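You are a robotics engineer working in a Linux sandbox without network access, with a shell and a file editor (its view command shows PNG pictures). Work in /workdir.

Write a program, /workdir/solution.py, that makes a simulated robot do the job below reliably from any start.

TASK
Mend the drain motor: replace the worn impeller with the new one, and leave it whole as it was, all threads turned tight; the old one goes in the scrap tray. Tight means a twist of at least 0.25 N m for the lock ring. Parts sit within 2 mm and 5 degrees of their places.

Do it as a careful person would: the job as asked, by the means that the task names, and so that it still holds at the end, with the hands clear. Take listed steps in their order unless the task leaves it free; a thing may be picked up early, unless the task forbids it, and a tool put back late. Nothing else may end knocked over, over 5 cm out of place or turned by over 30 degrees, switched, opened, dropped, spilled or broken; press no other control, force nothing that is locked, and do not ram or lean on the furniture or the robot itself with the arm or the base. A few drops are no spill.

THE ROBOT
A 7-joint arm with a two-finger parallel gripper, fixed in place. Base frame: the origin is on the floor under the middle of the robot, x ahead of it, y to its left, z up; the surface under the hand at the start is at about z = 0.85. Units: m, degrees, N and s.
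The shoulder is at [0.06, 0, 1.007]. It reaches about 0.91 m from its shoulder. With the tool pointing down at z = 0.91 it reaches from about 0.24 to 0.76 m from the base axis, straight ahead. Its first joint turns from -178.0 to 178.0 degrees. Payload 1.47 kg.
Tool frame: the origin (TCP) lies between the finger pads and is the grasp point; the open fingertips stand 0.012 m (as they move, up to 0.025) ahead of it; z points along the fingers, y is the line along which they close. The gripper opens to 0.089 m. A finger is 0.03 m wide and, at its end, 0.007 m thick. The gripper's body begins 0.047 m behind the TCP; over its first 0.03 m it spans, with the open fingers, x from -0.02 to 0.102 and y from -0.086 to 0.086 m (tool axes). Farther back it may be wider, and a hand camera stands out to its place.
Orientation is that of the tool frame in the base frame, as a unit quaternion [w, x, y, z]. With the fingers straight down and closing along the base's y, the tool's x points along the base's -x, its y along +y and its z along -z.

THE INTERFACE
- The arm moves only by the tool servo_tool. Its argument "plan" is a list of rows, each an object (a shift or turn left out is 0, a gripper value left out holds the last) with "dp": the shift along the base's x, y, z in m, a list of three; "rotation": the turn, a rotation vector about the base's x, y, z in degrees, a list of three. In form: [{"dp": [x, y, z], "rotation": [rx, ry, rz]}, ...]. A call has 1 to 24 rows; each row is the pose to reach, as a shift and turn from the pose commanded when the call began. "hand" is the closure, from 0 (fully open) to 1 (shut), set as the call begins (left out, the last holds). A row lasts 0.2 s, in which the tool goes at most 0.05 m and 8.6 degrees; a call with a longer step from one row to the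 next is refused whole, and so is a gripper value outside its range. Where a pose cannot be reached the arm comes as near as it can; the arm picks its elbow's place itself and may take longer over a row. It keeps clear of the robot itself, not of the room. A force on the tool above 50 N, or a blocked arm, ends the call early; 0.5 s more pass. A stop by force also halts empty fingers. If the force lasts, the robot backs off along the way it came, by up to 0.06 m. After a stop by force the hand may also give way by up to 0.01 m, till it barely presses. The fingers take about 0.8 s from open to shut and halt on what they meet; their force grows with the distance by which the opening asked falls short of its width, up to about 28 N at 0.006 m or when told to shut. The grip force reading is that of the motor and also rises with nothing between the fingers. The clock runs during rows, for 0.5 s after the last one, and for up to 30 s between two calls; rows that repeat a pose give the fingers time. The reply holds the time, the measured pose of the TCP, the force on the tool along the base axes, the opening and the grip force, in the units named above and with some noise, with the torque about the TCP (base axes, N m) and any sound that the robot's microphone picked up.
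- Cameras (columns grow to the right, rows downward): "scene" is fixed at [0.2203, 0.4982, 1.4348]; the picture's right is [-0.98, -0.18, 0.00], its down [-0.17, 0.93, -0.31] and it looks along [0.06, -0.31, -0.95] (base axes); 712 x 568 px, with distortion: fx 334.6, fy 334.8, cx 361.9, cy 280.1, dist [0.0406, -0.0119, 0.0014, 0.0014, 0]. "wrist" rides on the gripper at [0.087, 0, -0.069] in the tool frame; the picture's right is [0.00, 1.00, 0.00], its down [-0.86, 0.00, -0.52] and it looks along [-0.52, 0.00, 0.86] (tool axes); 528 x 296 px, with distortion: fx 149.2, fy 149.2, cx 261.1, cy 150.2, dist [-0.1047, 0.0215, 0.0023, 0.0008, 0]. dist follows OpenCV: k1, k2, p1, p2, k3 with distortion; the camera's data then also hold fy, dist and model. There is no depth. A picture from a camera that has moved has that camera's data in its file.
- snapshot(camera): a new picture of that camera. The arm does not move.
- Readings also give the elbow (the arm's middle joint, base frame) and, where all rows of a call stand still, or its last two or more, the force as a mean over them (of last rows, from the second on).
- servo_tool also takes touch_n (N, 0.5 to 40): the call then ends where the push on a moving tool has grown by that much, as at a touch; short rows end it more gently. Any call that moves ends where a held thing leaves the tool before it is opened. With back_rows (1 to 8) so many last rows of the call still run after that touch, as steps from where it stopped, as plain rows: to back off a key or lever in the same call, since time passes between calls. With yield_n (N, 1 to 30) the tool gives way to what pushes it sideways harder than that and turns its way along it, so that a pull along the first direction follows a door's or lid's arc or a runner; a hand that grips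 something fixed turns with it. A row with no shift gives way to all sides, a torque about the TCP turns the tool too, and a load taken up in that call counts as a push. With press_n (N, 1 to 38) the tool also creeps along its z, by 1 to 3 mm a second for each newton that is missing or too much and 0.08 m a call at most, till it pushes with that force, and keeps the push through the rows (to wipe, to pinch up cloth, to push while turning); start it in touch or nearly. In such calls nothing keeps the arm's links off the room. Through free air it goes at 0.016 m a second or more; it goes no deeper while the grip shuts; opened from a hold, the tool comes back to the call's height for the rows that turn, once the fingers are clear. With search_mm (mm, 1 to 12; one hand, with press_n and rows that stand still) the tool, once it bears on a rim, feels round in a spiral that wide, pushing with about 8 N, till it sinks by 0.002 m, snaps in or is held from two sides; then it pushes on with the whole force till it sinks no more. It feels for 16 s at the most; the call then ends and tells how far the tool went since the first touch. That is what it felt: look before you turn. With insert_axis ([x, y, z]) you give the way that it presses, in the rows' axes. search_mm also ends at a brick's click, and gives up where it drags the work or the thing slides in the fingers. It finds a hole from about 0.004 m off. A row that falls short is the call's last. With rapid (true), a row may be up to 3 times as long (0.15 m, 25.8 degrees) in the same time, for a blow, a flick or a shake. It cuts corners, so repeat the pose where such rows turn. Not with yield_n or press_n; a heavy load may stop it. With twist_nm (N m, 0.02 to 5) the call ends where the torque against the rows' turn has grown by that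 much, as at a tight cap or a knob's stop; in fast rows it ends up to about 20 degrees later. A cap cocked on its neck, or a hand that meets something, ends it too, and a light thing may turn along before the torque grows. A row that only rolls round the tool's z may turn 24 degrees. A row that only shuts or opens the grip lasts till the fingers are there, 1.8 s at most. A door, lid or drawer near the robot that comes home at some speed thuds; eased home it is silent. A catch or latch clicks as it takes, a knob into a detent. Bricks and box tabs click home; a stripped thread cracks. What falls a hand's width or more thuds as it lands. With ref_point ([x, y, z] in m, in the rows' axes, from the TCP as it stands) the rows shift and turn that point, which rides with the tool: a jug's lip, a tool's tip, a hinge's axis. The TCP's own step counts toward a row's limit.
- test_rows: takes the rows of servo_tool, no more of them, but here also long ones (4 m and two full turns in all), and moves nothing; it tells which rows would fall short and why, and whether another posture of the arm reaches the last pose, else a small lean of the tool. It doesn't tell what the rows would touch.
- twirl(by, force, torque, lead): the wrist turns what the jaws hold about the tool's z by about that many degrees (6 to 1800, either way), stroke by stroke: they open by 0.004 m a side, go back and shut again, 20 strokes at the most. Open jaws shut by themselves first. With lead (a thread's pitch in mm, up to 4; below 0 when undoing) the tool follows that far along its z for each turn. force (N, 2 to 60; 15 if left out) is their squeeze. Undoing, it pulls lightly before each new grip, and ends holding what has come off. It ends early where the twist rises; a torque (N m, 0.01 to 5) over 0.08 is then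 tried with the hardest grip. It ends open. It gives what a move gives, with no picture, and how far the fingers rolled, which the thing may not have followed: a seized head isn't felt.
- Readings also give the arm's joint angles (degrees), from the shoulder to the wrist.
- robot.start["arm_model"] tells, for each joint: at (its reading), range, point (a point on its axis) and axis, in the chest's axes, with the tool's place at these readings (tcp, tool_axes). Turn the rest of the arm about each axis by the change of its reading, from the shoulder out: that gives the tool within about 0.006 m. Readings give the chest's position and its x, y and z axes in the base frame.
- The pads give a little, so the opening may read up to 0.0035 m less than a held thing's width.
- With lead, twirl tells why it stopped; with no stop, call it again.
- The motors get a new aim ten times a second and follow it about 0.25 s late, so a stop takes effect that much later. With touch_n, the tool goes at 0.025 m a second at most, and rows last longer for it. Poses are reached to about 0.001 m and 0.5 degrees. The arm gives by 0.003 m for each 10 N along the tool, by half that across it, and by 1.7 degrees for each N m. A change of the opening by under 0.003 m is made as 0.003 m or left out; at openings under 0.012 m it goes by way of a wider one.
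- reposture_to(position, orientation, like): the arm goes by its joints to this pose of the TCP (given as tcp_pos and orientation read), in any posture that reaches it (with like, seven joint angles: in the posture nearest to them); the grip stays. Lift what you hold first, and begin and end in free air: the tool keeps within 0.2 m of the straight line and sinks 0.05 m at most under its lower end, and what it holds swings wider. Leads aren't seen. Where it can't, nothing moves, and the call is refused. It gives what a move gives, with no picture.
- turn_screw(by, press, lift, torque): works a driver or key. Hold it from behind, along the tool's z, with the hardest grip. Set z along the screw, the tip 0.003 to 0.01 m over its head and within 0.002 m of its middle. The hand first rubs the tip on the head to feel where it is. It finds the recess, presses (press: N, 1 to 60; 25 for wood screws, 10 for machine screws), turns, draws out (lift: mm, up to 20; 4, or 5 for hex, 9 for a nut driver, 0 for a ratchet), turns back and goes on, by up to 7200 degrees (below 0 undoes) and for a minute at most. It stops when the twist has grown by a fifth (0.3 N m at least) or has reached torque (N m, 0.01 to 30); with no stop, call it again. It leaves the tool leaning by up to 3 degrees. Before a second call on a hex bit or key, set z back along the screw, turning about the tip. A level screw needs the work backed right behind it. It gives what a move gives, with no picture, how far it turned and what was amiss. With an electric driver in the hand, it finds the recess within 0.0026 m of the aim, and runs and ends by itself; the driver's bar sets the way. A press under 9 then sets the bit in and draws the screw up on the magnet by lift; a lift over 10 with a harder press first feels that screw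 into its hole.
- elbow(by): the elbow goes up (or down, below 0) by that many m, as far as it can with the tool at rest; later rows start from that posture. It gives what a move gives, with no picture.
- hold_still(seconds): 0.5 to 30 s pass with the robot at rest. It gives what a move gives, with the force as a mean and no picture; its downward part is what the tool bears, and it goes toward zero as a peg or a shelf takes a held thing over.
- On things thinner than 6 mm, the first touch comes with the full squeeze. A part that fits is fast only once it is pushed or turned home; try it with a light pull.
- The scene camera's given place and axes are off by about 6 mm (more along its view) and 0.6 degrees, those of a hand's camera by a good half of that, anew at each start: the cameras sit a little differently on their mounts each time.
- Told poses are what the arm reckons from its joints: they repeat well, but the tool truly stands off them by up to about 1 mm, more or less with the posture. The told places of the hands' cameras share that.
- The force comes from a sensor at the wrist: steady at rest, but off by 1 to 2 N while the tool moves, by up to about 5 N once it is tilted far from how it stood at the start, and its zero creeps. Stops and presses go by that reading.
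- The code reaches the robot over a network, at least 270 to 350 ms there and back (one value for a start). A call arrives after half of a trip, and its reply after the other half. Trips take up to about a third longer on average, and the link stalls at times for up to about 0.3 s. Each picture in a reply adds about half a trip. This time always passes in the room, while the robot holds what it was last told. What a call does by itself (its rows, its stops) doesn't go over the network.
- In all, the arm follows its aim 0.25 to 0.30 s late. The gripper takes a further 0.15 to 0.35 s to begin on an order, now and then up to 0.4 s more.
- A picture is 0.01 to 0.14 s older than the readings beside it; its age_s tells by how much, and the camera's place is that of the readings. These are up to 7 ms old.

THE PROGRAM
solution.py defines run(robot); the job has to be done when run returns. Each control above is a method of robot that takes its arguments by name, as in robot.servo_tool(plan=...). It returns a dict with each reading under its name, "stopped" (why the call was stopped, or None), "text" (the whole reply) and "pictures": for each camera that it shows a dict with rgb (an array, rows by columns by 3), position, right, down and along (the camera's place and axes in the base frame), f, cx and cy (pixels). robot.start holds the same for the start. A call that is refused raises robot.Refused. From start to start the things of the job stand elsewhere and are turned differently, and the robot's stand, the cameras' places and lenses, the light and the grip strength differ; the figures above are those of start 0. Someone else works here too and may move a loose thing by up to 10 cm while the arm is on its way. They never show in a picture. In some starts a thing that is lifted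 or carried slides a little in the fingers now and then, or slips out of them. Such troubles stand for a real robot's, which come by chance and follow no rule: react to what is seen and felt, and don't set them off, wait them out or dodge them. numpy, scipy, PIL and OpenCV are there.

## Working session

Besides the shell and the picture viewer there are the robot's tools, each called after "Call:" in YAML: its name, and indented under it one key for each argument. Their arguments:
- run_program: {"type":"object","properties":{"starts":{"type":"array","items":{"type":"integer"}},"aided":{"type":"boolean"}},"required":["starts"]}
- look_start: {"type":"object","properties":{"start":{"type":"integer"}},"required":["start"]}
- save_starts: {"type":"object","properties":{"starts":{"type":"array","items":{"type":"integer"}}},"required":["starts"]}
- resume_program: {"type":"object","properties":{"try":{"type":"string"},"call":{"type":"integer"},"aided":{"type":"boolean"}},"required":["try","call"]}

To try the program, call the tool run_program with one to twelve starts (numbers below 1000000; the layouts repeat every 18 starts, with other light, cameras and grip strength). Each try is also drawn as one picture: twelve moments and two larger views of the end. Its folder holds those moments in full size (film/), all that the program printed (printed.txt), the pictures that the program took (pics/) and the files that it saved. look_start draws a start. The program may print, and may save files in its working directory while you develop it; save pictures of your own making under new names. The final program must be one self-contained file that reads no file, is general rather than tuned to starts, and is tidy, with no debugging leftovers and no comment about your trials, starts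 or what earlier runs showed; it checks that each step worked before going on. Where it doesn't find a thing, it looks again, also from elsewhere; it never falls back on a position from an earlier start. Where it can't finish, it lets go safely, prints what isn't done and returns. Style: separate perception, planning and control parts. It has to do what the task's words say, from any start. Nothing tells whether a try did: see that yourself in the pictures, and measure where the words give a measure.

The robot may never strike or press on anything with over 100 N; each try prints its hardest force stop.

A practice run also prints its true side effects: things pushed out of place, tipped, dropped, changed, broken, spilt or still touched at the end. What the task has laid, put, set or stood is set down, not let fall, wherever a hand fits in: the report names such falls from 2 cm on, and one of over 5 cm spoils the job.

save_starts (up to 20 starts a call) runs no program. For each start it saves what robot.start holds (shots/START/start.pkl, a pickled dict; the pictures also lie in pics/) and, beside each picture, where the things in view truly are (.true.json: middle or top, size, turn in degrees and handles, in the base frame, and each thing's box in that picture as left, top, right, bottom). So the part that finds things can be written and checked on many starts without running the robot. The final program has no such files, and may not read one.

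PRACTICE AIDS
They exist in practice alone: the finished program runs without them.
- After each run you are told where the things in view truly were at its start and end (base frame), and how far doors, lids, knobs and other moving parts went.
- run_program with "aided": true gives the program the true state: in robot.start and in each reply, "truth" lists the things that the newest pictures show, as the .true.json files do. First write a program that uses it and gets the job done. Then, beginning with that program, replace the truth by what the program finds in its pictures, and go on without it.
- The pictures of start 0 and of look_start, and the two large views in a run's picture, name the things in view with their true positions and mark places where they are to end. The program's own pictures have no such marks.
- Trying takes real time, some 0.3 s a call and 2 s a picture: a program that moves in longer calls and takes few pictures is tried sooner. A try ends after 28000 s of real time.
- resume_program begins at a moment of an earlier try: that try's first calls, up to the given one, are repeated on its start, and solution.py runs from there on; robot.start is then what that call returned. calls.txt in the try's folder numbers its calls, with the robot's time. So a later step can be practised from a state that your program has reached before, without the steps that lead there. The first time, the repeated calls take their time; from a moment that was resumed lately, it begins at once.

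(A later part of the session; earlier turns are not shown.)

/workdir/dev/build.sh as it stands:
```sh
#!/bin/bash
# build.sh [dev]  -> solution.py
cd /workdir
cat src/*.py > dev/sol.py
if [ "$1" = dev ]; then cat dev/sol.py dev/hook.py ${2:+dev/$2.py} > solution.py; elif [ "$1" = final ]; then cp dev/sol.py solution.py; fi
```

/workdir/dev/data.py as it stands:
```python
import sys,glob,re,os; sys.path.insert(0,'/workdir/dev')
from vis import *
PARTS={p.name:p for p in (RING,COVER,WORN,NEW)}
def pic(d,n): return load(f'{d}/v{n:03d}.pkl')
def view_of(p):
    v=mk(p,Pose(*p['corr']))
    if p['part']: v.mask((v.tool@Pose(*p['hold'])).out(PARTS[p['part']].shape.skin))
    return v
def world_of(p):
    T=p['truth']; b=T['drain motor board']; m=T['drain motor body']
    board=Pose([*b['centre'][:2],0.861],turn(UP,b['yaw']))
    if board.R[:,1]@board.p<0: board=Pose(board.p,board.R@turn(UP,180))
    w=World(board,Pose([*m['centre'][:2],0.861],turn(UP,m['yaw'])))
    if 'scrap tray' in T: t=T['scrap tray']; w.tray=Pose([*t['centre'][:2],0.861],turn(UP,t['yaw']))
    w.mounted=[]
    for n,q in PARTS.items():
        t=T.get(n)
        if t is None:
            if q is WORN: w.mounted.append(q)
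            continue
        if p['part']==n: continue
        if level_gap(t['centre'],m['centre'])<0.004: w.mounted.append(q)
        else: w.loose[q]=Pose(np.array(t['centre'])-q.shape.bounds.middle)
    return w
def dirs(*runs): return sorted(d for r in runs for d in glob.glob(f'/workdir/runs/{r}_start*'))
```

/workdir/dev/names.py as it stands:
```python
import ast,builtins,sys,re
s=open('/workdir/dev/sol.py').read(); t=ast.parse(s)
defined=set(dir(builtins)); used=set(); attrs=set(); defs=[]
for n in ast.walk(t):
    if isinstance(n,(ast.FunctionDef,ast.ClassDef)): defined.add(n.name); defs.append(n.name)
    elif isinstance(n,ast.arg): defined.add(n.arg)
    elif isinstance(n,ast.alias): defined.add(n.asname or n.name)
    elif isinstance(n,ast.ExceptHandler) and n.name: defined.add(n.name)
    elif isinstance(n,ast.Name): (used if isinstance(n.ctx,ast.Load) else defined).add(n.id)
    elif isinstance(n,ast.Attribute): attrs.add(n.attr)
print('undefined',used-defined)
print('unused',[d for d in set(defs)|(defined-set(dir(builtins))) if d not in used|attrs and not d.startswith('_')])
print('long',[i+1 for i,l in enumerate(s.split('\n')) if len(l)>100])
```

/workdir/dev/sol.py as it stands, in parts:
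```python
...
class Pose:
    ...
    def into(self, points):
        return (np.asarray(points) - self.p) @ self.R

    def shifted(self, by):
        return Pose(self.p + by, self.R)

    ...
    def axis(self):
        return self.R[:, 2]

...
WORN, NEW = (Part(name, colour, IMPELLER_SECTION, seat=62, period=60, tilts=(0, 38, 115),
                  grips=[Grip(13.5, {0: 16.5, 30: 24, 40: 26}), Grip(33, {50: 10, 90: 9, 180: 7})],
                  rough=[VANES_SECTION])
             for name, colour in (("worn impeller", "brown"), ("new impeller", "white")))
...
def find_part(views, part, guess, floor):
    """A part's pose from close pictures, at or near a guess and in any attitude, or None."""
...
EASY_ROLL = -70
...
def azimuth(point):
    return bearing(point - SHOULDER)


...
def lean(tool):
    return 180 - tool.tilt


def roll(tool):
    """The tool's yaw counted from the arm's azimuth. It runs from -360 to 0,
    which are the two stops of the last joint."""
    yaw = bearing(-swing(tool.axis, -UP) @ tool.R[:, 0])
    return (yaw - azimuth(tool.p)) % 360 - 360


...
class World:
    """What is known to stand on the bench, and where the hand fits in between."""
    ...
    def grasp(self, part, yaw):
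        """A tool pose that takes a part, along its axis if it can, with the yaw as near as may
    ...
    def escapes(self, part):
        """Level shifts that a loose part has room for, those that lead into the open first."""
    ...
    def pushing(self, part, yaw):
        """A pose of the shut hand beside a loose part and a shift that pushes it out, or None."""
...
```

```bash
cd /workdir && cat src/20_perception.py
```

```text
# ======================================================================================
# Perception
# ======================================================================================

# Ranges of log(red/green), log(blue/green) and log brightness, with the bench's wood as measure.
COLOURS = {
    "wood": ((0.02, 0.32), (-0.58, -0.17), (-0.7, 0.4)),
    "grey": ((-0.24, 0.01), (-0.03, 0.18), (-0.75, -0.05)),
    "green": ((-0.9, -0.27), (-0.25, 0.03), (-1.0, -0.05)),
    "blue": ((-1.6, -0.2), (0.3, 1.3), (-1.2, 0.8)),
    "orange": ((0.42, 1.2), (-1.0, -0.18), (-1.0, 0.6)),
    "red": ((0.42, 3.0), (-0.13, 0.5), (-1.0, 0.6)),
    "pale": ((-0.28, 0.05), (-0.1, 0.2), (-0.5, 0.7)),
    "white": ((-0.26, 0.06), (-0.16, 0.09), (-0.3, 0.8)),
    "brown": ((0.03, 0.45), (-0.62, -0.14), (-1.3, 0.0)),
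}
WOOD_TINT = np.array([0.15, -0.34])


class View:
    """One picture, with the pose of the camera that took it."""

    def __init__(self, picture, camera):
        self.camera = camera
        self.focal = np.array([picture["f"], picture.get("fy", picture["f"])])
        self.centre = np.array([picture["cx"], picture["cy"]])
        self.dist = np.array(picture.get("dist", np.zeros(5)), float)
        self.rgb = cv2.GaussianBlur(picture["rgb"].astype(np.float32), (0, 0), 0.55)
        self.clear = np.ones(self.rgb.shape[:2], np.float32)
        self.tones = self._tones()
        self.grain, self.noise = self._grain()

    def _tones(self):
        log = np.log(cv2.GaussianBlur(self.rgb, (0, 0), 0.6) + 4)
        tones = np.dstack([log[..., 0] - log[..., 1], log[..., 2] - log[..., 1], log.max(axis=2)])
        wood = (np.abs(tones[..., :2] - WOOD_TINT) < 0.17).all(axis=2)
        measure = np.median(tones[wood], axis=0) if wood.mean() > 0.02 else [*WOOD_TINT, 5.0]
        return (tones - measure + [*WOOD_TINT, 0]).astype(np.float32)

    def _grain(self):
        """The direction of the edge at each pixel, as the cosine and sine of twice its angle."""
        dx, dy = (cv2.Scharr(self.rgb, -1, *order) / 32 for order in ((1, 0), (0, 1)))
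        xx, yy, xy = (dx * dx).sum(axis=2), (dy * dy).sum(axis=2), (dx * dy).sum(axis=2)
        noise = np.sqrt(np.percentile(xx + yy, 25))
        power = xx + yy + (2 * noise) ** 2 + (0.04 * self.rgb.mean()) ** 2
        return np.dstack([(xx - yy) / power, 2 * xy / power]).astype(np.float32), noise

    def project(self, points, camera=None):
        seen = (camera or self.camera).into(points)
        x, y = (np.clip(seen[..., k] / np.maximum(seen[..., 2], 1e-3), -4, 4) for k in (0, 1))
        k1, k2, p1, p2, k3 = self.dist
        r2 = x * x + y * y
        bend = 1 + r2 * (k1 + r2 * (k2 + r2 * k3))
        return np.stack([x * bend + 2 * p1 * x * y + p2 * (r2 + 2 * x * x),
                         y * bend + p1 * (r2 + 2 * y * y) + 2 * p2 * x * y],
                        axis=-1) * self.focal + self.centre

    @staticmethod
    def sample(image, pixels, method=cv2.INTER_LINEAR):
        grid = np.clip(pixels, -9, 9999).astype(np.float32).reshape(-1, pixels.shape[-2], 2)
        return cv2.remap(image, grid, None, method).reshape(pixels.shape[:-1] + image.shape[2:])

    def mask(self, points):
        """Disregards what lies behind a body, given as points on it."""
        points = points[self.camera.into(points)[:, 2] > 5 * MM]
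        if len(points) > 2:
            hull = cv2.convexHull(np.round(self.project(points)).astype(np.int32))
            cv2.fillConvexPoly(self.clear, hull, 0)
            cv2.polylines(self.clear, [hull], True, 0, 3)

    def shows(self, colour):
        """An image that is 1 where the picture has that colour."""
        low, high = np.array(COLOURS[colour], np.float32).T
        within = np.minimum(self.tones - low, high - self.tones).min(axis=2)
        return np.clip(0.5 + within / 0.06, 0, 1)

    def outline(self, shape, pose, spacing=1.5):
        """A shape's visible edge points, so many pixels apart, and their normals in the picture."""
        distance = np.linalg.norm(pose.out(shape.bounds.middle) - self.camera.p)
        points, tangents = shape.edges(pose, self.camera.p, spacing * distance / self.focal[0])
        along = unit(self.project(pose.out(points + 0.1 * MM * tangents))
                     - self.project(pose.out(points)))
        return points, np.c_[-along[:, 1], along[:, 0]]

    def agreement(self, points, normals):
        """For each point, how well the picture has an edge with that normal: -1 to 1."""
        pixels = self.project(points)
        doubled = np.c_[normals[:, 0] ** 2 - normals[:, 1] ** 2, 2 * normals.prod(axis=1)]
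        clear = self.sample(self.clear, pixels)
        return (self.sample(self.grain, pixels) * doubled).sum(axis=-1) * clear, clear

    def nearest_edges(self, pixels, normals, reach):
        """Where the picture has an edge along each normal, and how much to trust it."""
        steps = np.arange(-reach - 1, reach + 1.01, 0.25)
        sideways = np.c_[normals[:, 1], -normals[:, 0]]
        lines = pixels[:, None] + steps[:, None] * normals[:, None]
        profile = sum(self.sample(self.rgb, lines + k * sideways[:, None], cv2.INTER_CUBIC)
                      for k in (-0.8, 0, 0.8)) / 3
        slope, steps = np.linalg.norm(profile[:, 4:] - profile[:, :-4], axis=2), steps[2:-2]
        before, here, after = slope[:, :-2], slope[:, 1:-1], slope[:, 2:]
        merit = here * (here >= before) * (here >= after) * np.exp(-(steps[1:-1] / reach) ** 2)
        best = np.arange(len(pixels)), merit.argmax(axis=1)
        before, here, after = before[best], here[best], after[best]
        offset = steps[1:-1][best[1]] + 0.125 * (before - after) / np.minimum(
            before - 2 * here + after, -1e-6)
        trust = here ** 2 / (here ** 2 + (4 * self.noise + 4) ** 2) * (merit[best] > 0)
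        trust *= self.sample(self.clear, lines).min(axis=1) > 0.99
        return pixels + np.clip(offset, -reach, reach)[:, None] * normals, trust


def sweep(views, shape, pose, shifts):
    """For each shift of a pose, how well the pictures bear out a shape there:
    about 0.7 where it is, and 0 on average elsewhere."""
    agreed, seen, whole = np.zeros(len(shifts)), np.zeros(len(shifts)), 1
    for view in views:
        points, normals = view.outline(shape, pose)
        if len(points):
            agreement, clear = view.agreement(pose.out(points) + shifts[:, None], normals)
            agreed, seen = agreed + agreement.sum(axis=1), seen + clear.sum(axis=1)
            whole += len(points)
    return agreed / np.maximum(seen, 0.5 * whole)


def match(views, shape, pose):
    return float(sweep(views, shape, pose, np.zeros((1, 3)))[0])


def square(half, step):
    """A level grid of shifts, rows by columns."""
    line = np.arange(-round(half / step), round(half / step) + 1) * step
    return np.dstack([*np.meshgrid(line, line), np.zeros((len(line),) * 2)])


def slid(views, shape, pose, shifts):
    """The pose after the best of these shifts."""
    shifts = shifts.reshape(-1, 3)
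    return pose.shifted(shifts[sweep(views, shape, pose, shifts).argmax()])


def nudged(pose, step):
    """A pose shifted by step[:3] (mm) and turned about its own axes by step[3:] (degrees)."""
    return Pose(pose.p + step[:3] * MM,
                pose.R @ Rotation.from_rotvec(step[3:], degrees=True).as_matrix())


def fit(views, shape, pose, slack, mount_slack=(0,) * 6, hints=()):
    """Lays a shape's edges on those of the pictures. The slacks tell how far the pose and the
    camera's mount may be off, as in nudged; hints tell where each picture alone has the shape.
    Gives the pose and the correction of the mount."""
    slack = np.array([*slack, *mount_slack], float)
    free = slack > 0

    def unpack(x):
        step = np.zeros(12)
        step[free] = x * slack[free]
        return nudged(pose, step[:6]), nudged(Pose([0, 0, 0]), step[6:])

    def misfit(x, pairs, scale):
        place, mount = unpack(x)
        gaps = [((view.project(place.out(points), view.camera @ mount) - targets) * normals).sum(1)
                for view, points, normals, targets, _ in pairs]
        gaps, trust = np.concatenate(gaps), np.concatenate([pair[-1] for pair in pairs])
        return np.r_[np.sign(gaps) * np.sqrt(trust * np.log1p((gaps / scale) ** 2)), x]

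    x = np.zeros(free.sum())
    for reach in (2.5, 2, 1.5, 1.2, 1.2):
        place, mount = unpack(x)
        pairs = []
        for view, guess in zip(views, hints or [place] * len(views)):
            points, normals = view.outline(shape, guess)
            if len(points):
                pixels = view.project(guess.out(points), view.camera @ mount)
                pairs.append((view, points, normals, *view.nearest_edges(pixels, normals, reach)))
        if pairs:
            x = least_squares(misfit, x, args=(pairs, 3.0 if hints else 0.5), method="lm",
                              max_nfev=8 * len(x)).x
        hints = ()
    return unpack(x)


def chart(views, colours, points):
    """How much of any of these colours the pictures show at points on a surface, 0 to 1."""
    total = seen = 0.0
    for view in views:
        pixels = view.project(points)
        clear = view.sample(view.clear, pixels)
        shown = np.max([view.shows(colour) for colour in colours], axis=0)
        total, seen = total + clear * view.sample(shown, pixels), seen + clear
    return total / np.maximum(seen, 1)


def find_slab(views, slab, colours, ground, centre, half, allowed=None):
    """Finds a flat oblong of some colours on a ground of others, on the level of centre.
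    Gives its pose and a score of up to 1."""
    cell = slab.half[:2].max() / 50
    points = centre + square(half + slab.radius, cell)
    layers = np.dstack([chart(views, names, points) for names in (colours, ground)])
    layers = (layers * (allowed(points)[..., None] if allowed else 1)).astype(np.float32)
    inner = 2 * np.round(slab.half[:2] / cell).astype(int) + 1
    middle, best = len(layers) // 2, (-np.inf, None)
    for yaw in range(0, 180, 2):
        spin = cv2.getRotationMatrix2D((middle, middle), yaw, 1)
        turned = cv2.warpAffine(layers, spin, layers.shape[:2])
        inside, with_rim = (cv2.boxFilter(turned, -1, size.tolist(), normalize=False,
                                          borderType=cv2.BORDER_CONSTANT)
                            for size in (inner, inner + 24))
        score = (2 * inside[..., 0] - inside[..., 1] - with_rim[..., 0]) / inner.prod()
        _, top, _, (col, row) = cv2.minMaxLoc(score)
        if top > best[0]:
            R = turn(UP, yaw)
            best = top, Pose(centre + R @ [col - middle, row - middle, 0] * cell, R)
    return best[1], best[0]


def find_board(views, centre):
    """The board's top, with y toward its far edge, or None."""
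    board, score = find_slab(views, BOARD, ["grey", "green"], ["wood"], centre, 0.5)
    if score > 0.3:
        return board.spun(0 if board.R[:, 1] @ board.p > 0 else 180)


def near_board(board, beyond=0.03):
    """A test for places on the board or on the bench round it, short of what stands behind it."""
    def allowed(points):
        x, y = np.moveaxis(board.into(points)[..., :2], -1, 0)
        return (np.abs(x) < BOARD.half[0] + 0.15) & (y < BOARD.half[1] + beyond) & (y > -0.38)
    return allowed


def find_tray(views, board):
    """The tray as a patch of its size that is red at the levels of both its foot and its rim,
    borne out by its edges, or None."""
    cell, shape = 2 * MM, Shape([TRAY])
    points = board.p + square(0.5, cell)
    gap = cv2.getStructuringElement(cv2.MORPH_ELLIPSE, (19, 19))
    red = np.minimum(*(cv2.morphologyEx(np.uint8(chart(views, ["red"], points + z * UP) > 0.4),
                                        cv2.MORPH_CLOSE, gap) for z in (0, TRAY.high[2])))
    for patch in cv2.findContours(red, cv2.RETR_EXTERNAL, cv2.CHAIN_APPROX_NONE)[0]:
        middle, sides, yaw = cv2.minAreaRect(patch)
        if (np.abs(np.sort(sides) * cell - 2 * TRAY.half[:2]).max() < 14 * MM
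                and cv2.contourArea(cv2.convexHull(patch)) > 0.84 * np.prod(sides)):
            tray = Pose(points[0, 0] + cell * np.array([*middle, 0]),
                        turn(UP, yaw + 90 * (sides[0] > sides[1])))
            tray = fit(views, shape, tray, (3, 3, 0, 0, 0, 3))[0]
            if near_board(board)(tray.p) and match(views, shape, tray) > 0.5:
                return tray


def turned_motor(views, motor):
    """The motor, turned about its head till its coil and its base lie on their colours."""
    coil = COIL.skin(4 * MM)
    base = BASE.skin(8 * MM) * [0.93, 0.9, 1]
    coil = coil[coil[:, 2] == coil[:, 2].max()]
    base = base[(base[:, 2] == base[:, 2].max()) & (PLATE.distance(base) > 10 * MM)]
    poses = [motor.spun(yaw) for yaw in range(0, 360, 3)]
    scores = sum(chart(views, [colour], np.array([pose.out(points) for pose in poses])).mean(axis=1)
                 for colour, points in (("blue", coil), ("green", base)))
    shape = Shape([BASE, COIL], [STACK, HEAD])
    return max((poses[scores.argmax()].spun(yaw) for yaw in range(-10, 11, 2)),
               key=lambda pose: match(views, shape, pose))


def find_motor(views, board, parts):
    """The motor by its green base, borne out by the edges of base and head, or None."""
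    base, score = find_slab(views, BASE, ["green"], ["wood"], board.p + 6 * MM * UP,
                            0.35, near_board(board))
    shape = motor_shape(parts)
    poses = [slid(views, shape, base.stood_at(board.p[2]).spun(yaw), square(40 * MM, 2 * MM))
             for yaw in range(0, 360, 30)]
    motor = turned_motor(views, max(poses, key=lambda pose: match(views, shape, pose)))
    motor = fit(views, shape, motor, (5, 5, 0, 0, 0, 8))[0]
    if score > 0.08 and match(views, shape, motor) > 0.3:
        return motor


def settle_motor(views, guess, parts):
    """The motor's pose from close by: its turn by the base, its place by the head."""
    guess = fit(views, motor_shape(parts), guess, (3, 3, 0, 0, 0, 8))[0]
    return fit(views, head_shape(parts), guess, (3, 3, 0, 0, 0, 0))[0]


def motor_stands(view, motor, parts, tolerance):
    """Whether a view shows the motor where it is thought to be."""
    seen = settle_motor([view], motor, parts)
    return level_gap(seen.p, motor.p) < tolerance and match([view], head_shape(parts), seen) > 0.35


def sits(views, part, seat):
    """Whether the views show a part in its seat. Of an impeller only the hub shows there."""
    shape = Shape([Lathe(HUB_SECTION)]) if part in (WORN, NEW) else part.shape
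    seen = fit(views, shape, seat, (2, 2, 3, 3, 3, 0))[0]
    off = np.linalg.norm(seen.out(shape.bounds.middle) - seat.out(shape.bounds.middle))
    return off < 1.8 * MM and seen.tilt < 6 and match(views, shape, seen) > 0.4


def colour_share(views, part, pose):
    """How much of the place where a part is thought to be has the part's colour."""
    return float(chart(views, [part.colour], pose.out(part.body)).mean())


def halo(view, part, pose):
    """Points that lie just round a part in the picture."""
    middle = pose.out(part.shape.bounds.middle)
    circle = np.array([heading(angle) for angle in range(0, 360, 20)])
    return middle + 1.15 * part.shape.bounds.radius * circle @ swing(UP, view.camera.p - middle).T


def candidates(view, part, centre, half, floor, turns):
    """Scores and poses in which one picture may show a part, the likeliest first. The function
    floor gives the height of what lies under a place, and NaN where the part is not sought."""
    tinted = cv2.GaussianBlur(view.shows(part.colour) * view.clear, (0, 0), 2.5)
    untinted = cv2.GaussianBlur((1 - view.shows(part.colour)) * view.clear, (0, 0), 2.5)
    tile, found = 16 * MM, []
    for corner in (centre + square(half, 2 * tile)).reshape(-1, 3):
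        step = np.linalg.norm(corner - view.camera.p) * 1.6 / view.focal[0]
        spots = corner + square(tile, step).reshape(-1, 3)
        spots[:, 2] = floor(spots)
        spots = spots[np.isfinite(spots[:, 2])]
        if len(spots):
            tints = view.sample(tinted, view.project(spots[:, None] + part.body + 4 * MM * UP))
            spots = spots[tints.mean(axis=1) > 0.15]
        for R in turns if len(spots) else ():
            pose, shifts = part.shape.resting(R, spots.mean(axis=0)), spots - spots.mean(axis=0)
            inside = view.sample(tinted, view.project(pose.out(part.body) + shifts[:, None]))
            around = view.sample(untinted, view.project(halo(view, part, pose) + shifts[:, None]))
            scores = (sweep([view], part.shape, pose, shifts) - 0.08 * (pose.tilt > 45)
                      + 0.4 * (inside.mean(axis=1) + around.mean(axis=1) - 1))
            found.append((scores.max(), pose.shifted(shifts[scores.argmax()])))
    return sorted(found, key=lambda entry: -entry[0])


def measure(views, part, pose):
    """Settles a part's pose from pictures taken from several sides. Gives it and its score."""
    ray = unit(pose.p - views[0].camera.p)
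    pose = slid(views, part.shape, pose, np.outer(np.arange(-25, 25.1, 1.5) * MM, ray))
    pose = fit(views, part.shape, pose, (5, 5, 5, 8, 8, 0))[0]
    return pose, match(views, part.shape, pose) * min(1, colour_share(views, part, pose) / 0.5)


def stands_out(view, part, pose):
    """Whether a view has a part's edges at this pose, and other tones round it than on it."""
    own = np.median(view.sample(view.tones, view.project(pose.out(part.body))), axis=0)
    around = view.project(halo(view, part, pose))
    differs = np.linalg.norm((view.sample(view.tones, around) - own) * [1, 1, 0.6], axis=1) > 0.15
    clear = view.sample(view.clear, around)
    return match([view], part.shape, pose) > 0.4 and differs @ clear > 0.65 * clear.sum()


def vane_angle(views, pose):
    """The turn about an upright impeller's axis that lays its x axis on one of the six vanes."""
    angles = np.radians(np.arange(0, 360, 2.0))
    spokes = np.outer(np.linspace(9, 15.5, 6), np.exp(1j * angles))
    points = np.dstack([spokes.real, spokes.imag, np.full(spokes.shape, 12.5)]) * MM
    ridge = np.zeros(len(angles))
    for view in views:
        bright = view.sample(view.rgb, view.project(pose.out(points))).sum(axis=2)
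        bright -= (np.roll(bright, 6, axis=1) + np.roll(bright, -6, axis=1)) / 2
        behind = hidden_by(NEW.shape.solids[0], points.reshape(-1, 3), pose.into(view.camera.p))
        ridge += (bright * ~behind.reshape(bright.shape)).sum(axis=0)
    return float(np.degrees(np.angle(ridge @ np.exp(6j * angles))) / 6) - VANE_SWEEP


def borne(part, pose, floor):
    """Whether a part with this pose neither sinks into what is under it nor floats over it."""
    skin = pose.out(part.shape.skin)
    gaps = skin[:, 2].min() - floor(skin)
    return not ((gaps < -7 * MM).all() or (gaps > 8 * MM).all())


def find_part(views, part, guess, floor):
    """A part's pose from close pictures, at or near a guess and in any attitude, or None."""
    def merit(entry):
        return entry[1] - 0.2 * (not borne(part, entry[0], floor))

    found = [measure(views, part, slid(views, part.shape, guess, square(8 * MM, 1.5 * MM)))]
    if merit(found[0]) < 0.76 or level_gap(found[0][0].p, guess.p) > 0.006:
        turns = attitudes((0, 30, 58, 87, 112, 140, 180), step=24)
        for k, view in enumerate(views):
            found += [measure(views[k:] + views[:k], part, option)
                      for _, option in candidates(view, part, guess.p, 0.04, floor, turns)[:4]]
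        pose, middle = max(found, key=merit)[0], part.shape.bounds.middle
        upright = Pose(pose.out(middle) - middle)
        upended = pose @ Pose(2 * middle, turn([1, 0, 0], 180))
        found += [measure(views, part, upright), measure(views, part, upended)]
    pose, score = max(found, key=merit)[0].spun_like(guess), max(map(merit, found))
    if score < (0.45 if all(stands_out(view, part, pose) for view in views) else 0.62):
        return None
    ground = floor(pose.p[None])[0]
    if pose.tilt < 7 and abs(pose.p[2] - ground) < 2.5 * MM:
        pose = fit(views, part.shape, pose.stood_at(ground), (5, 5, 0, 0, 0, 0))[0]
        if part is NEW:
            pose = pose.spun(vane_angle(views, pose))
    return pose


def has_slid(view, part, hold):
    """Whether a view shows the held part higher or lower between the fingers than its hold."""
    slides = np.arange(-12, 12, 0.2) * MM
    scores = sweep([view], part.shape, view.tool @ hold, np.outer(slides, view.tool.axis))
    return scores.max() > 0.3 and abs(slides[scores.argmax()]) > 1.8 * MM


def scan(view, part, centre, half, floor, tried):
    """The likeliest pose of a part in a picture from afar, but for places tried, or None."""
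    turns = attitudes((0, 30, 85, 112, 180), step=40)
    for score, pose in candidates(view, part, centre, half, floor, turns):
        if score > 0.45 and all(level_gap(pose.p, place) > 0.03 for place in tried):
            return pose


def bare_spots(views, centre, colour):
    """Places round centre, on its level, that have nothing but one colour within 5 cm."""
    points = centre + square(0.3, 4 * MM)
    shown = chart(views, [colour], points).astype(np.float32)
    bare = cv2.blur(shown, (25, 25), borderType=cv2.BORDER_CONSTANT) > 0.985
    return points[::3, ::3][bare[::3, ::3]]


class WristCamera:
    """Turns the wrist camera's pictures into views. Its place is reckoned from the tool's,
    with the correction of its mount that the calibration finds."""

    def __init__(self):
        right = [0, 1, 0]
        self.nominal = Pose(CAMERA_PLACE, np.c_[right, np.cross(CAMERA_AXIS, right), CAMERA_AXIS])
        self.correction = Pose([0, 0, 0])

    def view(self, picture, tcp, opening):
        axes = np.c_[picture["right"], picture["down"], picture["along"]]
        tool = Pose(tcp, axes @ self.nominal.R.T)
        view = View(picture, tool @ self.nominal @ self.correction)
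        view.tool = tool
        for box in hand_boxes(opening):
            view.mask(tool.out(box.skin(10 * MM)))
        return view

    def calibrate(self, views, shape, pose):
        """Corrects the mount from views all round a shape at a known height. Gives its pose."""
        hints = [slid([view], shape, pose, square(18 * MM, 1.2 * MM)) for view in views]
        pose, step = fit(views, shape, pose, (10, 10, 0, 0, 0, 0), (3, 3, 3, 0.5, 0.5, 0.5), hints)
        self.correction = self.correction @ step
        for view in views:
            view.camera = view.camera @ step
        return pose
```

```bash
cd /workdir && dev/build.sh && cat > /tmp/r.py <<'E'
import sys,time; sys.path.insert(0,'/workdir/dev')
from data import *
d='/workdir/runs/030_start325'
ps=[pic(d,43),pic(d,44)]; w=world_of(ps[1]); views=[view_of(p) for p in ps]
pose=find_part(views,NEW,w.loose[NEW],w.floor); w.loose[NEW]=pose
print(pose.p,pose.tilt,w.motor.into(pose.p),w.board.into(pose.p),w.mounted, w.board.into(w.motor.p))
yaw=azimuth(w.motor.p)+EASY_ROLL
for ww in [World(w.board.shifted(s*w.board.R[:,1]),w.motor) for s in (0,-0.015,-0.008,0.008)]:
    ww.mounted=[]; ww.loose=w.loose
    t=time.time(); tool=ww.grasp(NEW,yaw); t1=time.time()-t
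    print('grasp', tool and (tool.axis.round(2),round(lean(tool)),round(roll(tool))), round(t1,1))
    t=time.time(); push=ww.pushing(NEW,yaw)
    print(' push', push and (push[0].axis.round(2), push[1].round(3)), round(time.time()-t,1), len(list(ww.escapes(NEW))))
E
python /tmp/r.py
```

```text
[0.41 0.28 0.87] 0.0 [-0.04  0.02  0.01] [ 0.01 -0.01  0.01] [] [ 0.05 -0.03  0.  ]
grasp (array([ 0.  , -0.34, -0.94]), 20, -129) 0.6
 push (array([ 0.,  0., -1.]), array([-0.04,  0.  ,  0.  ])) 12.2 28
grasp None 1.0
 push (array([ 0.,  0., -1.]), array([-0.04,  0.  ,  0.  ])) 9.3 25
grasp (array([ 0.  , -0.34, -0.94]), 20, -129) 0.7
 push (array([ 0.,  0., -1.]), array([-0.04,  0.  ,  0.  ])) 11.5 26
grasp (array([-0.06, -0.34, -0.94]), 20, -139) 0.5
 push (array([ 0.,  0., -1.]), array([-0.04,  0.  ,  0.  ])) 11.9 28
```

```bash
cd /workdir && dev/build.sh dev && python dev/names.py; cat dev/hook.py | head -80; cat dev/drops.py; cat dev/lg.sh
```

```text
undefined set()
unused []
long []


# ---- development hook (not part of the final program) ----
import pickle as _pk, traceback as _tb, time as _time
np.set_printoptions(precision=2, suppress=True, linewidth=170)
_T = {}
_N = [0]; _L = {}
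class _Spy:
    def __init__(s, r): s.r = r; s.Refused = r.Refused; s.start = r.start; s.note(r.start)
    def note(s, rep):
        for t in rep.get('truth', []) or []:
            if isinstance(t, dict): _T[t['name']] = t
        return rep
    def __getattr__(s, n):
        f = getattr(s.r, n)
        def g(**k):
            rep = s.note(f(**k))
            for l in rep['text'].split('\n'):
                if l.startswith(('sound', 'heard')): print('   !', l[:100])
            if rep.get('stopped') and 'touch_n' not in k and 'twist_nm' not in k: print('   ! stop', n, rep['stopped'][:150])
            if 'out of reach' in rep['text']: print('   ! short', [l[:200] for l in rep['text'].split('\n') if 'out of reach' in l])
            return rep
        return g
_pic = Arm.picture
def _picture(self):
    p = _pic(self); q = dict(p)
    q.update(tcp=self.reading['tcp_pos'], q=self.reading['orientation'], width=self.opening, truth=dict(_T), corr=(_J[0].camera.correction.p, _J[0].camera.correction.R),
             part=self.part and self.part.name, hold=self.part and (self.hold.p, self.hold.R))
    if self.part and self.part.name in _T:
        t = _T[self.part.name]; d = (self.measured.into(t['centre']) - self.hold.out(self.part.shape.bounds.middle)) / MM
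        if np.abs(d).max() > 1.6 or t['tilt'] > 2: print('   true hold', self.part.name, d, t['tilt'], 'v', _N[0] + 1)
    for n, t in _T.items():
        if 'centre' in t and n in ('drain motor body', 'scrap tray', 'new impeller', 'worn impeller', 'pump cover', 'lock ring'):
            o = _L.get(n)
            if o is not None and level_gap(o, t['centre']) > 0.004 and not (self.part and self.part.name == n): print('   true moved', n, (np.array(t['centre']) - o) / MM, 'tilt', t['tilt'], 'v', _N[0] + 1)
            _L[n] = None if self.part and self.part.name == n else np.array(t['centre'])
    _N[0] += 1; _pk.dump(q, open(f'v{_N[0]:03d}.pkl', 'wb'))
    return p
Arm.picture = _picture
_J = []
def _cmp(name, pose, mid):
    t = _T.get(name)
    if t and pose: return f"{name[:9]} {np.round((pose.out(mid) - t['centre']) / MM, 1)} tilt {pose.tilt:.0f}/{t['tilt']}"
    return f"{name[:9]} {pose and np.round(pose.p, 3)}"
def _wrap(name):
    f = getattr(Job, name)
    def g(self, *a, **k):
        try: return f(self, *a, **k)
        finally:
            w = self.world; tag = ''
            if w and name in ('calibrate', 'measure_motor'): tag = _cmp('drain motor body', w.motor, [0, 0, 0.04]) + f' yaw {bearing(w.motor.R[:, 0]):.1f} p {np.round(w.motor.p / MM, 2)}'
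            if name == 'calibrate': c = self.camera.correction; tag += f' mount {c.p / MM} {Rotation.from_matrix(c.R).as_rotvec(degrees=True)}'
            if name == 'locate': tag = _cmp(a[0].name, w.loose.get(a[0]), a[0].shape.bounds.middle)
            print(f"[{self.arm.reading['time']:.0f}s v{_N[0]}] {name} {[getattr(x, 'name', '') for x in a]} {tag} j{np.round(self.arm.reading['joint angles']).astype(int).tolist()}")
    setattr(Job, name, g)
for _n in ('survey', 'calibrate', 'measure_motor', 'locate', 'take', 'let_go', 'recover', 'push_out'): _wrap(_n)
def _fw(name, show):
    f = globals()[name]
    def g(*a, **k):
        r = f(*a, **k); print('  ', name, show(r, *a)); return r
    globals()[name] = g
def _sits(r, views, part, seat):
    shape = Shape([Lathe(HUB_SECTION)]) if part in (WORN, NEW) else part.shape
    seen = fit(views, shape, seat, (2, 2, 3, 3, 3, 0))[0]
    return f'{part.name} {r} {(seen.out(shape.bounds.middle) - seat.out(shape.bounds.middle)) / MM} {seen.tilt:.1f} {match(views, shape, seen):.2f}'
_fw('sits', _sits)
_fw('find_part', lambda r, views, part, *a: r and f'{part.name} score {measure(views, part, r)[1]:.2f}')
_tw = Arm.twist
def _twist(self, d, pitch, rate, **k):
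    r = _tw(self, d, pitch, rate, **k)
    if pitch == 0: print('   tighten', self.torque, self.opening)
    return r
Arm.twist = _twist
_ffh = Arm.feel_for_hole
def _feel_for_hole(self):
    p = self.measured.p; _ffh(self); print('   search', (self.measured.p - p) / MM, self.reading['text'].split('\n')[-1][:200])
Arm.feel_for_hole = _feel_for_hole
def run(robot):
    j = Job(_Spy(robot)); _J[:] = [j]
    import io, contextlib

# practice only: lets go of carried parts now and then, to exercise the recovery
_rng = np.random.default_rng(int(_time.time() * 1000) % 2**31)
_D = {'left': 3, 'armed': None, 'last': None}
_travel = Arm.travel
def _dropping_travel(self, path):
    if self.part is not _D['last']:
        _D['last'] = self.part
        _D['armed'] = _rng.uniform(0, 0.28) if self.part and _D['left'] and _rng.random() < 0.4 else None
    if self.part and _D['armed'] is not None:
        prev = self.pose
        for k, pose in enumerate(path):
            _D['armed'] -= np.linalg.norm(pose.p - prev.p); prev = pose
            if _D['armed'] < 0:
                _D['armed'] = None; _D['left'] -= 1
                if k: self.follow(path[:k])
                part, hold, g = self.part, self.hold, self.grip
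                self.part = None
                self.follow(path[k:k + 3], hand=float(1 - (g.width + 0.012) / FULL_OPENING))
                self.set_opening(0)
                print('   ! drop', part.name, np.round((self.measured @ hold).p - _J[0].world.motor.p, 3))
                raise Slip(part, self.measured @ hold)
    _travel(self, path)
Arm.travel = _dropping_travel
#!/bin/bash
# lg.sh RUN : the notable lines of each log
for d in /workdir/runs/$1_*; do echo "== $(basename $d) $(grep '^\[' $d/log.txt | tail -1 | cut -d' ' -f1,2)"; grep -E "${2:-true|Setback|!|Not done|Error|line |search|mended}" $d/log.txt | cut -c1-${3:-170} | head -${4:-25}; done
```

Call:
run_program:
  starts: [342,345,348,351,354,357]
  aided: true

```text
start 342: the program ran to its end; ended at 713 s after 294 calls; force stops 0; side effects: none; picture: runs/031_start342/film.png
truly, at the start (base frame, m): drain motor body middle [0.419, 0.479, 0.901], turned -62.0 degrees; new impeller middle [0.454, 0.348, 0.876], turned -135.0 degrees; pump cover middle [0.419, 0.479, 0.952], turned -62.0 degrees; lock ring middle [0.419, 0.479, 0.935], turned -62.0 degrees; scrap top [0.576, 0.342, 0.865], turned -44.0 degrees; scrap tray middle [0.576, 0.342, 0.872], turned -44.0 degrees; drain motor board middle [0.409, 0.502, 0.855], turned -44.0 degrees; button blank middle [0.735, 0.128, 0.859], turned -45.0 degrees; belt buckle middle [0.774, 0.152, 0.857], turned -45.0 degrees; button blank middle [0.764, 0.099, 0.859], turned -45.0 degrees; button press lever middle [0.703, 0.56, 1.142], turned to -0.0 degrees (shut 0.0, open 45.0); button tray middle [0.778, 0.113, 0.862], turned -45.0 degrees
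truly, at the end (base frame, m): drain motor body middle [0.419, 0.479, 0.901], turned -63.0 degrees; pump cover middle [0.419, 0.48, 0.952], turned -107.0 degrees; lock ring middle [0.419, 0.479, 0.935], turned -19.0 degrees; worn impeller middle [0.574, 0.344, 0.88], turned -70.0 degrees; scrap top [0.576, 0.342, 0.865], turned -44.0 degrees; drain motor board middle [0.408, 0.502, 0.855], turned -44.0 degrees; scrap tray middle [0.576, 0.342, 0.872], turned -44.0 degrees
truly, parts that move: button press lever turns from 0 (shut) to 45 (open) degrees: -0 at the start, -0 to -0 on the way, -0 at the end; press ram slides from 0 (shut) to 52 (open) mm: -0 at the start, -0 to -0 on the way, -0 at the end; sealer arm turns from -28 (shut) to 0 (open) degrees: -28 at the start, -28 to -28 on the way, -28 at the end; ultrasonic timer turns from 0 (shut) to 270 (open) degrees: 0 at the start, 0 to 0 on the way, 0 at the end
The drain motor is mended.

start 345: the program ran to its end; ended at 652 s after 260 calls; force stops 0; side effects: none; picture: runs/031_start345/film.png
truly, at the start (base frame, m): drain motor body middle [0.347, 0.47, 0.901], turned -48.0 degrees; new impeller middle [0.266, 0.388, 0.876], turned 3.0 degrees; pump cover middle [0.347, 0.47, 0.952], turned -48.0 degrees; lock ring middle [0.347, 0.47, 0.935], turned -48.0 degrees; scrap top [0.514, 0.271, 0.865], turned -45.0 degrees; button press lever middle [0.632, 0.489, 1.142], turned to -0.0 degrees (shut 0.0, open 45.0); drain motor board middle [0.35, 0.435, 0.855], turned -45.0 degrees; scrap tray middle [0.514, 0.271, 0.872], turned -45.0 degrees; press ram middle [0.615, 0.516, 0.998], slid to -0.0 (shut 0.0, open 0.052); leaflet middle [0.365, 0.648, 0.997], turned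 -45.0 degrees
truly, at the end (base frame, m): drain motor body middle [0.347, 0.471, 0.901], turned -48.0 degrees; pump cover middle [0.348, 0.472, 0.952], turned -49.0 degrees; lock ring middle [0.347, 0.471, 0.935], turned 7.0 degrees; worn impeller middle [0.516, 0.273, 0.88], turned -50.0 degrees; scrap top [0.514, 0.271, 0.865], turned -45.0 degrees; drain motor board middle [0.35, 0.435, 0.855], turned -45.0 degrees; scrap tray middle [0.514, 0.271, 0.872], turned -45.0 degrees; leaflet middle [0.365, 0.648, 0.997], turned -45.0 degrees; button press lever middle [0.632, 0.489, 1.142], turned to -0.0 degrees (shut 0.0, open 45.0); press ram middle [0.615, 0.516, 0.998], slid to -0.0 (shut 0.0, open 0.052); sealer arm middle [0.41, 0.727, 1.021], turned to -28.0 degrees (shut -28.0, open 0.0)
truly, parts that move: button press lever turns from 0 (shut) to 45 (open) degrees: -0 at the start, -0 to -0 on the way, -0 at the end; press ram slides from 0 (shut) to 52 (open) mm: -0 at the start, -0 to -0 on the way, -0 at the end; sealer arm turns from -28 (shut) to 0 (open) degrees: -28 at the start, -28 to -28 on the way, -28 at the end; print key slides from 0 (shut) to 3 (open) mm: -0 at the start, -0 to -0 on the way, -0 at the end; ultrasonic timer turns from 0 (shut) to 270 (open) degrees: 0 at the start, 0 to 0 on the way, 0 at the end
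The drain motor is mended.

start 348: the program ran to its end; ended at 625 s after 254 calls; force stops 0; side effects: none; picture: runs/031_start348/film.png
truly, at the start (base frame, m): drain motor body middle [0.381, 0.378, 0.901], turned -66.0 degrees; new impeller middle [0.472, 0.286, 0.876], turned 59.0 degrees; pump cover middle [0.381, 0.378, 0.952], turned -66.0 degrees; lock ring middle [0.381, 0.378, 0.935], turned -66.0 degrees; scrap top [0.534, 0.23, 0.865], turned -47.0 degrees; scrap tray middle [0.534, 0.23, 0.872], turned -47.0 degrees; button press lever middle [0.703, 0.489, 1.142], turned to -0.0 degrees (shut 0.0, open 45.0); drain motor board middle [0.374, 0.398, 0.855], turned -47.0 degrees; press ram middle [0.686, 0.516, 0.998], slid to -0.0 (shut 0.0, open 0.052); leaflet middle [0.436, 0.648, 0.997], turned -45.0 degrees
truly, at the end (base frame, m): drain motor body middle [0.381, 0.379, 0.901], turned -66.0 degrees; pump cover middle [0.381, 0.38, 0.952], turned -67.0 degrees; lock ring middle [0.381, 0.379, 0.935], turned -17.0 degrees; worn impeller middle [0.535, 0.229, 0.88], turned -80.0 degrees; scrap top [0.534, 0.23, 0.865], turned -47.0 degrees; drain motor board middle [0.374, 0.399, 0.855], turned -47.0 degrees; scrap tray middle [0.534, 0.23, 0.872], turned -47.0 degrees; leaflet middle [0.436, 0.648, 0.997], turned -45.0 degrees; button press lever middle [0.703, 0.489, 1.142], turned to -0.0 degrees (shut 0.0, open 45.0)
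truly, parts that move: button press lever turns from 0 (shut) to 45 (open) degrees: -0 at the start, -0 to -0 on the way, -0 at the end; press ram slides from 0 (shut) to 52 (open) mm: -0 at the start, -0 to -0 on the way, -0 at the end; ultrasonic timer turns from 0 (shut) to 270 (open) degrees: 0 at the start, 0 to 0 on the way, 0 at the end
The drain motor is mended.

start 351: the program ran to its end; ended at 638 s after 260 calls; force stops 0; side effects: none; picture: runs/031_start351/film.png
truly, at the start (base frame, m): drain motor body middle [0.324, 0.372, 0.901], turned -59.0 degrees; new impeller middle [0.289, 0.496, 0.876], turned -131.0 degrees; pump cover middle [0.324, 0.372, 0.952], turned -59.0 degrees; lock ring middle [0.324, 0.372, 0.935], turned -59.0 degrees; scrap top [0.479, 0.236, 0.865], turned -45.0 degrees; scrap tray middle [0.479, 0.236, 0.872], turned -45.0 degrees; button blank middle [0.629, 0.021, 0.859], turned -45.0 degrees; button blank middle [0.658, -0.007, 0.859], turned -45.0 degrees; belt buckle middle [0.668, 0.046, 0.857], turned -45.0 degrees; button tray middle [0.672, 0.007, 0.862], turned -45.0 degrees
truly, at the end (base frame, m): drain motor body middle [0.324, 0.372, 0.901], turned -60.0 degrees; pump cover middle [0.324, 0.373, 0.952], turned -60.0 degrees; lock ring middle [0.324, 0.372, 0.935], turned -6.0 degrees; worn impeller middle [0.48, 0.234, 0.88], turned -59.0 degrees; scrap top [0.479, 0.236, 0.865], turned -45.0 degrees; drain motor board middle [0.314, 0.4, 0.855], turned -45.0 degrees; scrap tray middle [0.479, 0.236, 0.872], turned -45.0 degrees; leaflet middle [0.33, 0.613, 0.997], turned -45.0 degrees; button press lever middle [0.597, 0.454, 1.142], turned to -0.0 degrees (shut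 0.0, open 45.0); press ram middle [0.58, 0.481, 0.998], slid to -0.0 (shut 0.0, open 0.052)
truly, parts that move: button press lever turns from 0 (shut) to 45 (open) degrees: -0 at the start, -0 to -0 on the way, -0 at the end; press ram slides from 0 (shut) to 52 (open) mm: -0 at the start, -0 to -0 on the way, -0 at the end; ultrasonic timer turns from 0 (shut) to 270 (open) degrees: 0 at the start, 0 to 0 on the way, 0 at the end; till key 1 slides from 0 (shut) to 3 (open) mm: -0 at the start, -0 to -0 on the way, -0 at the end; laundry scale tare button slides from 0 (shut) to 2 (open) mm: -0 at the start, -0 to -0 on the way, -0 at the end
The drain motor is mended.

start 354: the program ran to its end; ended at 627 s after 260 calls; force stops 0; side effects: none; picture: runs/031_start354/film.png
truly, at the start (base frame, m): drain motor body middle [0.504, 0.315, 0.901], turned -50.0 degrees; new impeller middle [0.514, 0.166, 0.876], turned 19.0 degrees; pump cover middle [0.504, 0.315, 0.952], turned -50.0 degrees; lock ring middle [0.504, 0.315, 0.935], turned -50.0 degrees; worn impeller middle [0.504, 0.315, 0.938], turned -50.0 degrees; scrap top [0.634, 0.198, 0.865], turned 169.0 degrees; laundry brush middle [0.162, 0.559, 0.871], turned -35.0 degrees; leaflet middle [0.471, 0.542, 0.997], turned -45.0 degrees; drain motor board middle [0.456, 0.329, 0.855], turned -45.0 degrees
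truly, at the end (base frame, m): drain motor body middle [0.504, 0.316, 0.901], turned -50.0 degrees; new impeller middle [0.505, 0.317, 0.938], turned 10.0 degrees; pump cover middle [0.505, 0.317, 0.952], turned -51.0 degrees; lock ring middle [0.504, 0.316, 0.935], turned -6.0 degrees; worn impeller middle [0.636, 0.198, 0.88], turned -41.0 degrees; scrap top [0.634, 0.198, 0.865], turned 169.0 degrees; drain motor board middle [0.456, 0.329, 0.855], turned -45.0 degrees; leaflet middle [0.471, 0.542, 0.997], turned -45.0 degrees; scrap tray middle [0.634, 0.198, 0.872], turned 169.0 degrees; button press lever middle [0.738, 0.383, 1.142], turned to -0.0 degrees (shut 0.0, open 45.0); press ram middle [0.721, 0.41, 0.998], slid to -0.0 (shut 0.0, open 0.052)
truly, parts that move: button press lever turns from 0 (shut) to 45 (open) degrees: -0 at the start, -0 to -0 on the way, -0 at the end; press ram slides from 0 (shut) to 52 (open) mm: -0 at the start, -0 to -0 on the way, -0 at the end; ultrasonic timer turns from 0 (shut) to 270 (open) degrees: 0 at the start, 0 to 0 on the way, 0 at the end; sealer arm turns from -28 (shut) to 0 (open) degrees: -28 at the start, -28 to -28 on the way, -28 at the end; sealer heat dial turns from 0 (shut) to 240 (open) degrees: 0 at the start, 0 to 0 on the way, 0 at the end; till key 1 slides from 0 (shut) to 3 (open) mm: -0 at the start, -0 to -0 on the way, -0 at the end
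The drain motor is mended.

start 357: the program ran to its end; ended at 677 s after 281 calls; force stops 0; side effects: none; picture: runs/031_start357/film.png
truly, at the start (base frame, m): drain motor body middle [0.468, 0.459, 0.901], turned -37.0 degrees; new impeller middle [0.423, 0.35, 0.871], turned -35.0 degrees; pump cover middle [0.468, 0.459, 0.952], turned -37.0 degrees; lock ring middle [0.468, 0.459, 0.935], turned -37.0 degrees; worn impeller middle [0.468, 0.459, 0.938], turned -37.0 degrees; scrap top [0.655, 0.271, 0.865], turned -45.0 degrees; laundry brush middle [0.198, 0.665, 0.871], turned -35.0 degrees; laundry soap bar middle [0.078, 0.785, 0.867], turned -30.0 degrees
truly, at the end (base frame, m): drain motor body middle [0.468, 0.46, 0.901], turned -37.0 degrees; new impeller middle [0.468, 0.46, 0.938], turned -38.0 degrees; pump cover middle [0.469, 0.461, 0.952], turned -38.0 degrees; lock ring middle [0.468, 0.46, 0.935], turned 24.0 degrees; worn impeller middle [0.657, 0.27, 0.88], turned -42.0 degrees; scrap top [0.656, 0.271, 0.865], turned -45.0 degrees; drain motor board middle [0.492, 0.435, 0.855], turned -45.0 degrees; scrap tray middle [0.656, 0.271, 0.872], turned -45.0 degrees; leaflet middle [0.507, 0.648, 0.997], turned -45.0 degrees
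truly, parts that move: press ram slides from 0 (shut) to 52 (open) mm: -0 at the start, -0 to -0 on the way, -0 at the end; ultrasonic timer turns from 0 (shut) to 270 (open) degrees: 0 at the start, 0 to 0 on the way, 0 at the end; button press lever turns from 0 (shut) to 45 (open) degrees: -0 at the start, -0 to -0 on the way, -0 at the end
The drain motor is mended.
```

```bash
cd /workdir && dev/lg.sh 031 'true|Setback|!|Not done|Error|line |search' 170 20; for d in runs/031_*; do grep tighten $d/log.txt | tail -1; done
```

```text
== 031_start342 [699s v57]
Setback: the pump cover slipped out of the fingers.
   true hold new impeller [-0.07 -0.38 -3.1 ] 0 v 35
Setback: the new impeller has slid in the fingers.
   true hold new impeller [-0.37 -0.27 -2.4 ] 0 v 36
== 031_start345 [636s v47]
== 031_start348 [609s v46]
== 031_start351 [624s v49]
== 031_start354 [611s v48]
== 031_start357 [662s v53]
   true hold new impeller [ 0.3  -0.47  0.79] 27 v 32
   tighten 0.5 0.0544
   tighten 0.52 0.0536
   tighten 0.4 0.0549
   tighten 0.42 0.0557
   tighten 0.43 0.0544
   tighten 0.41 0.0552
```

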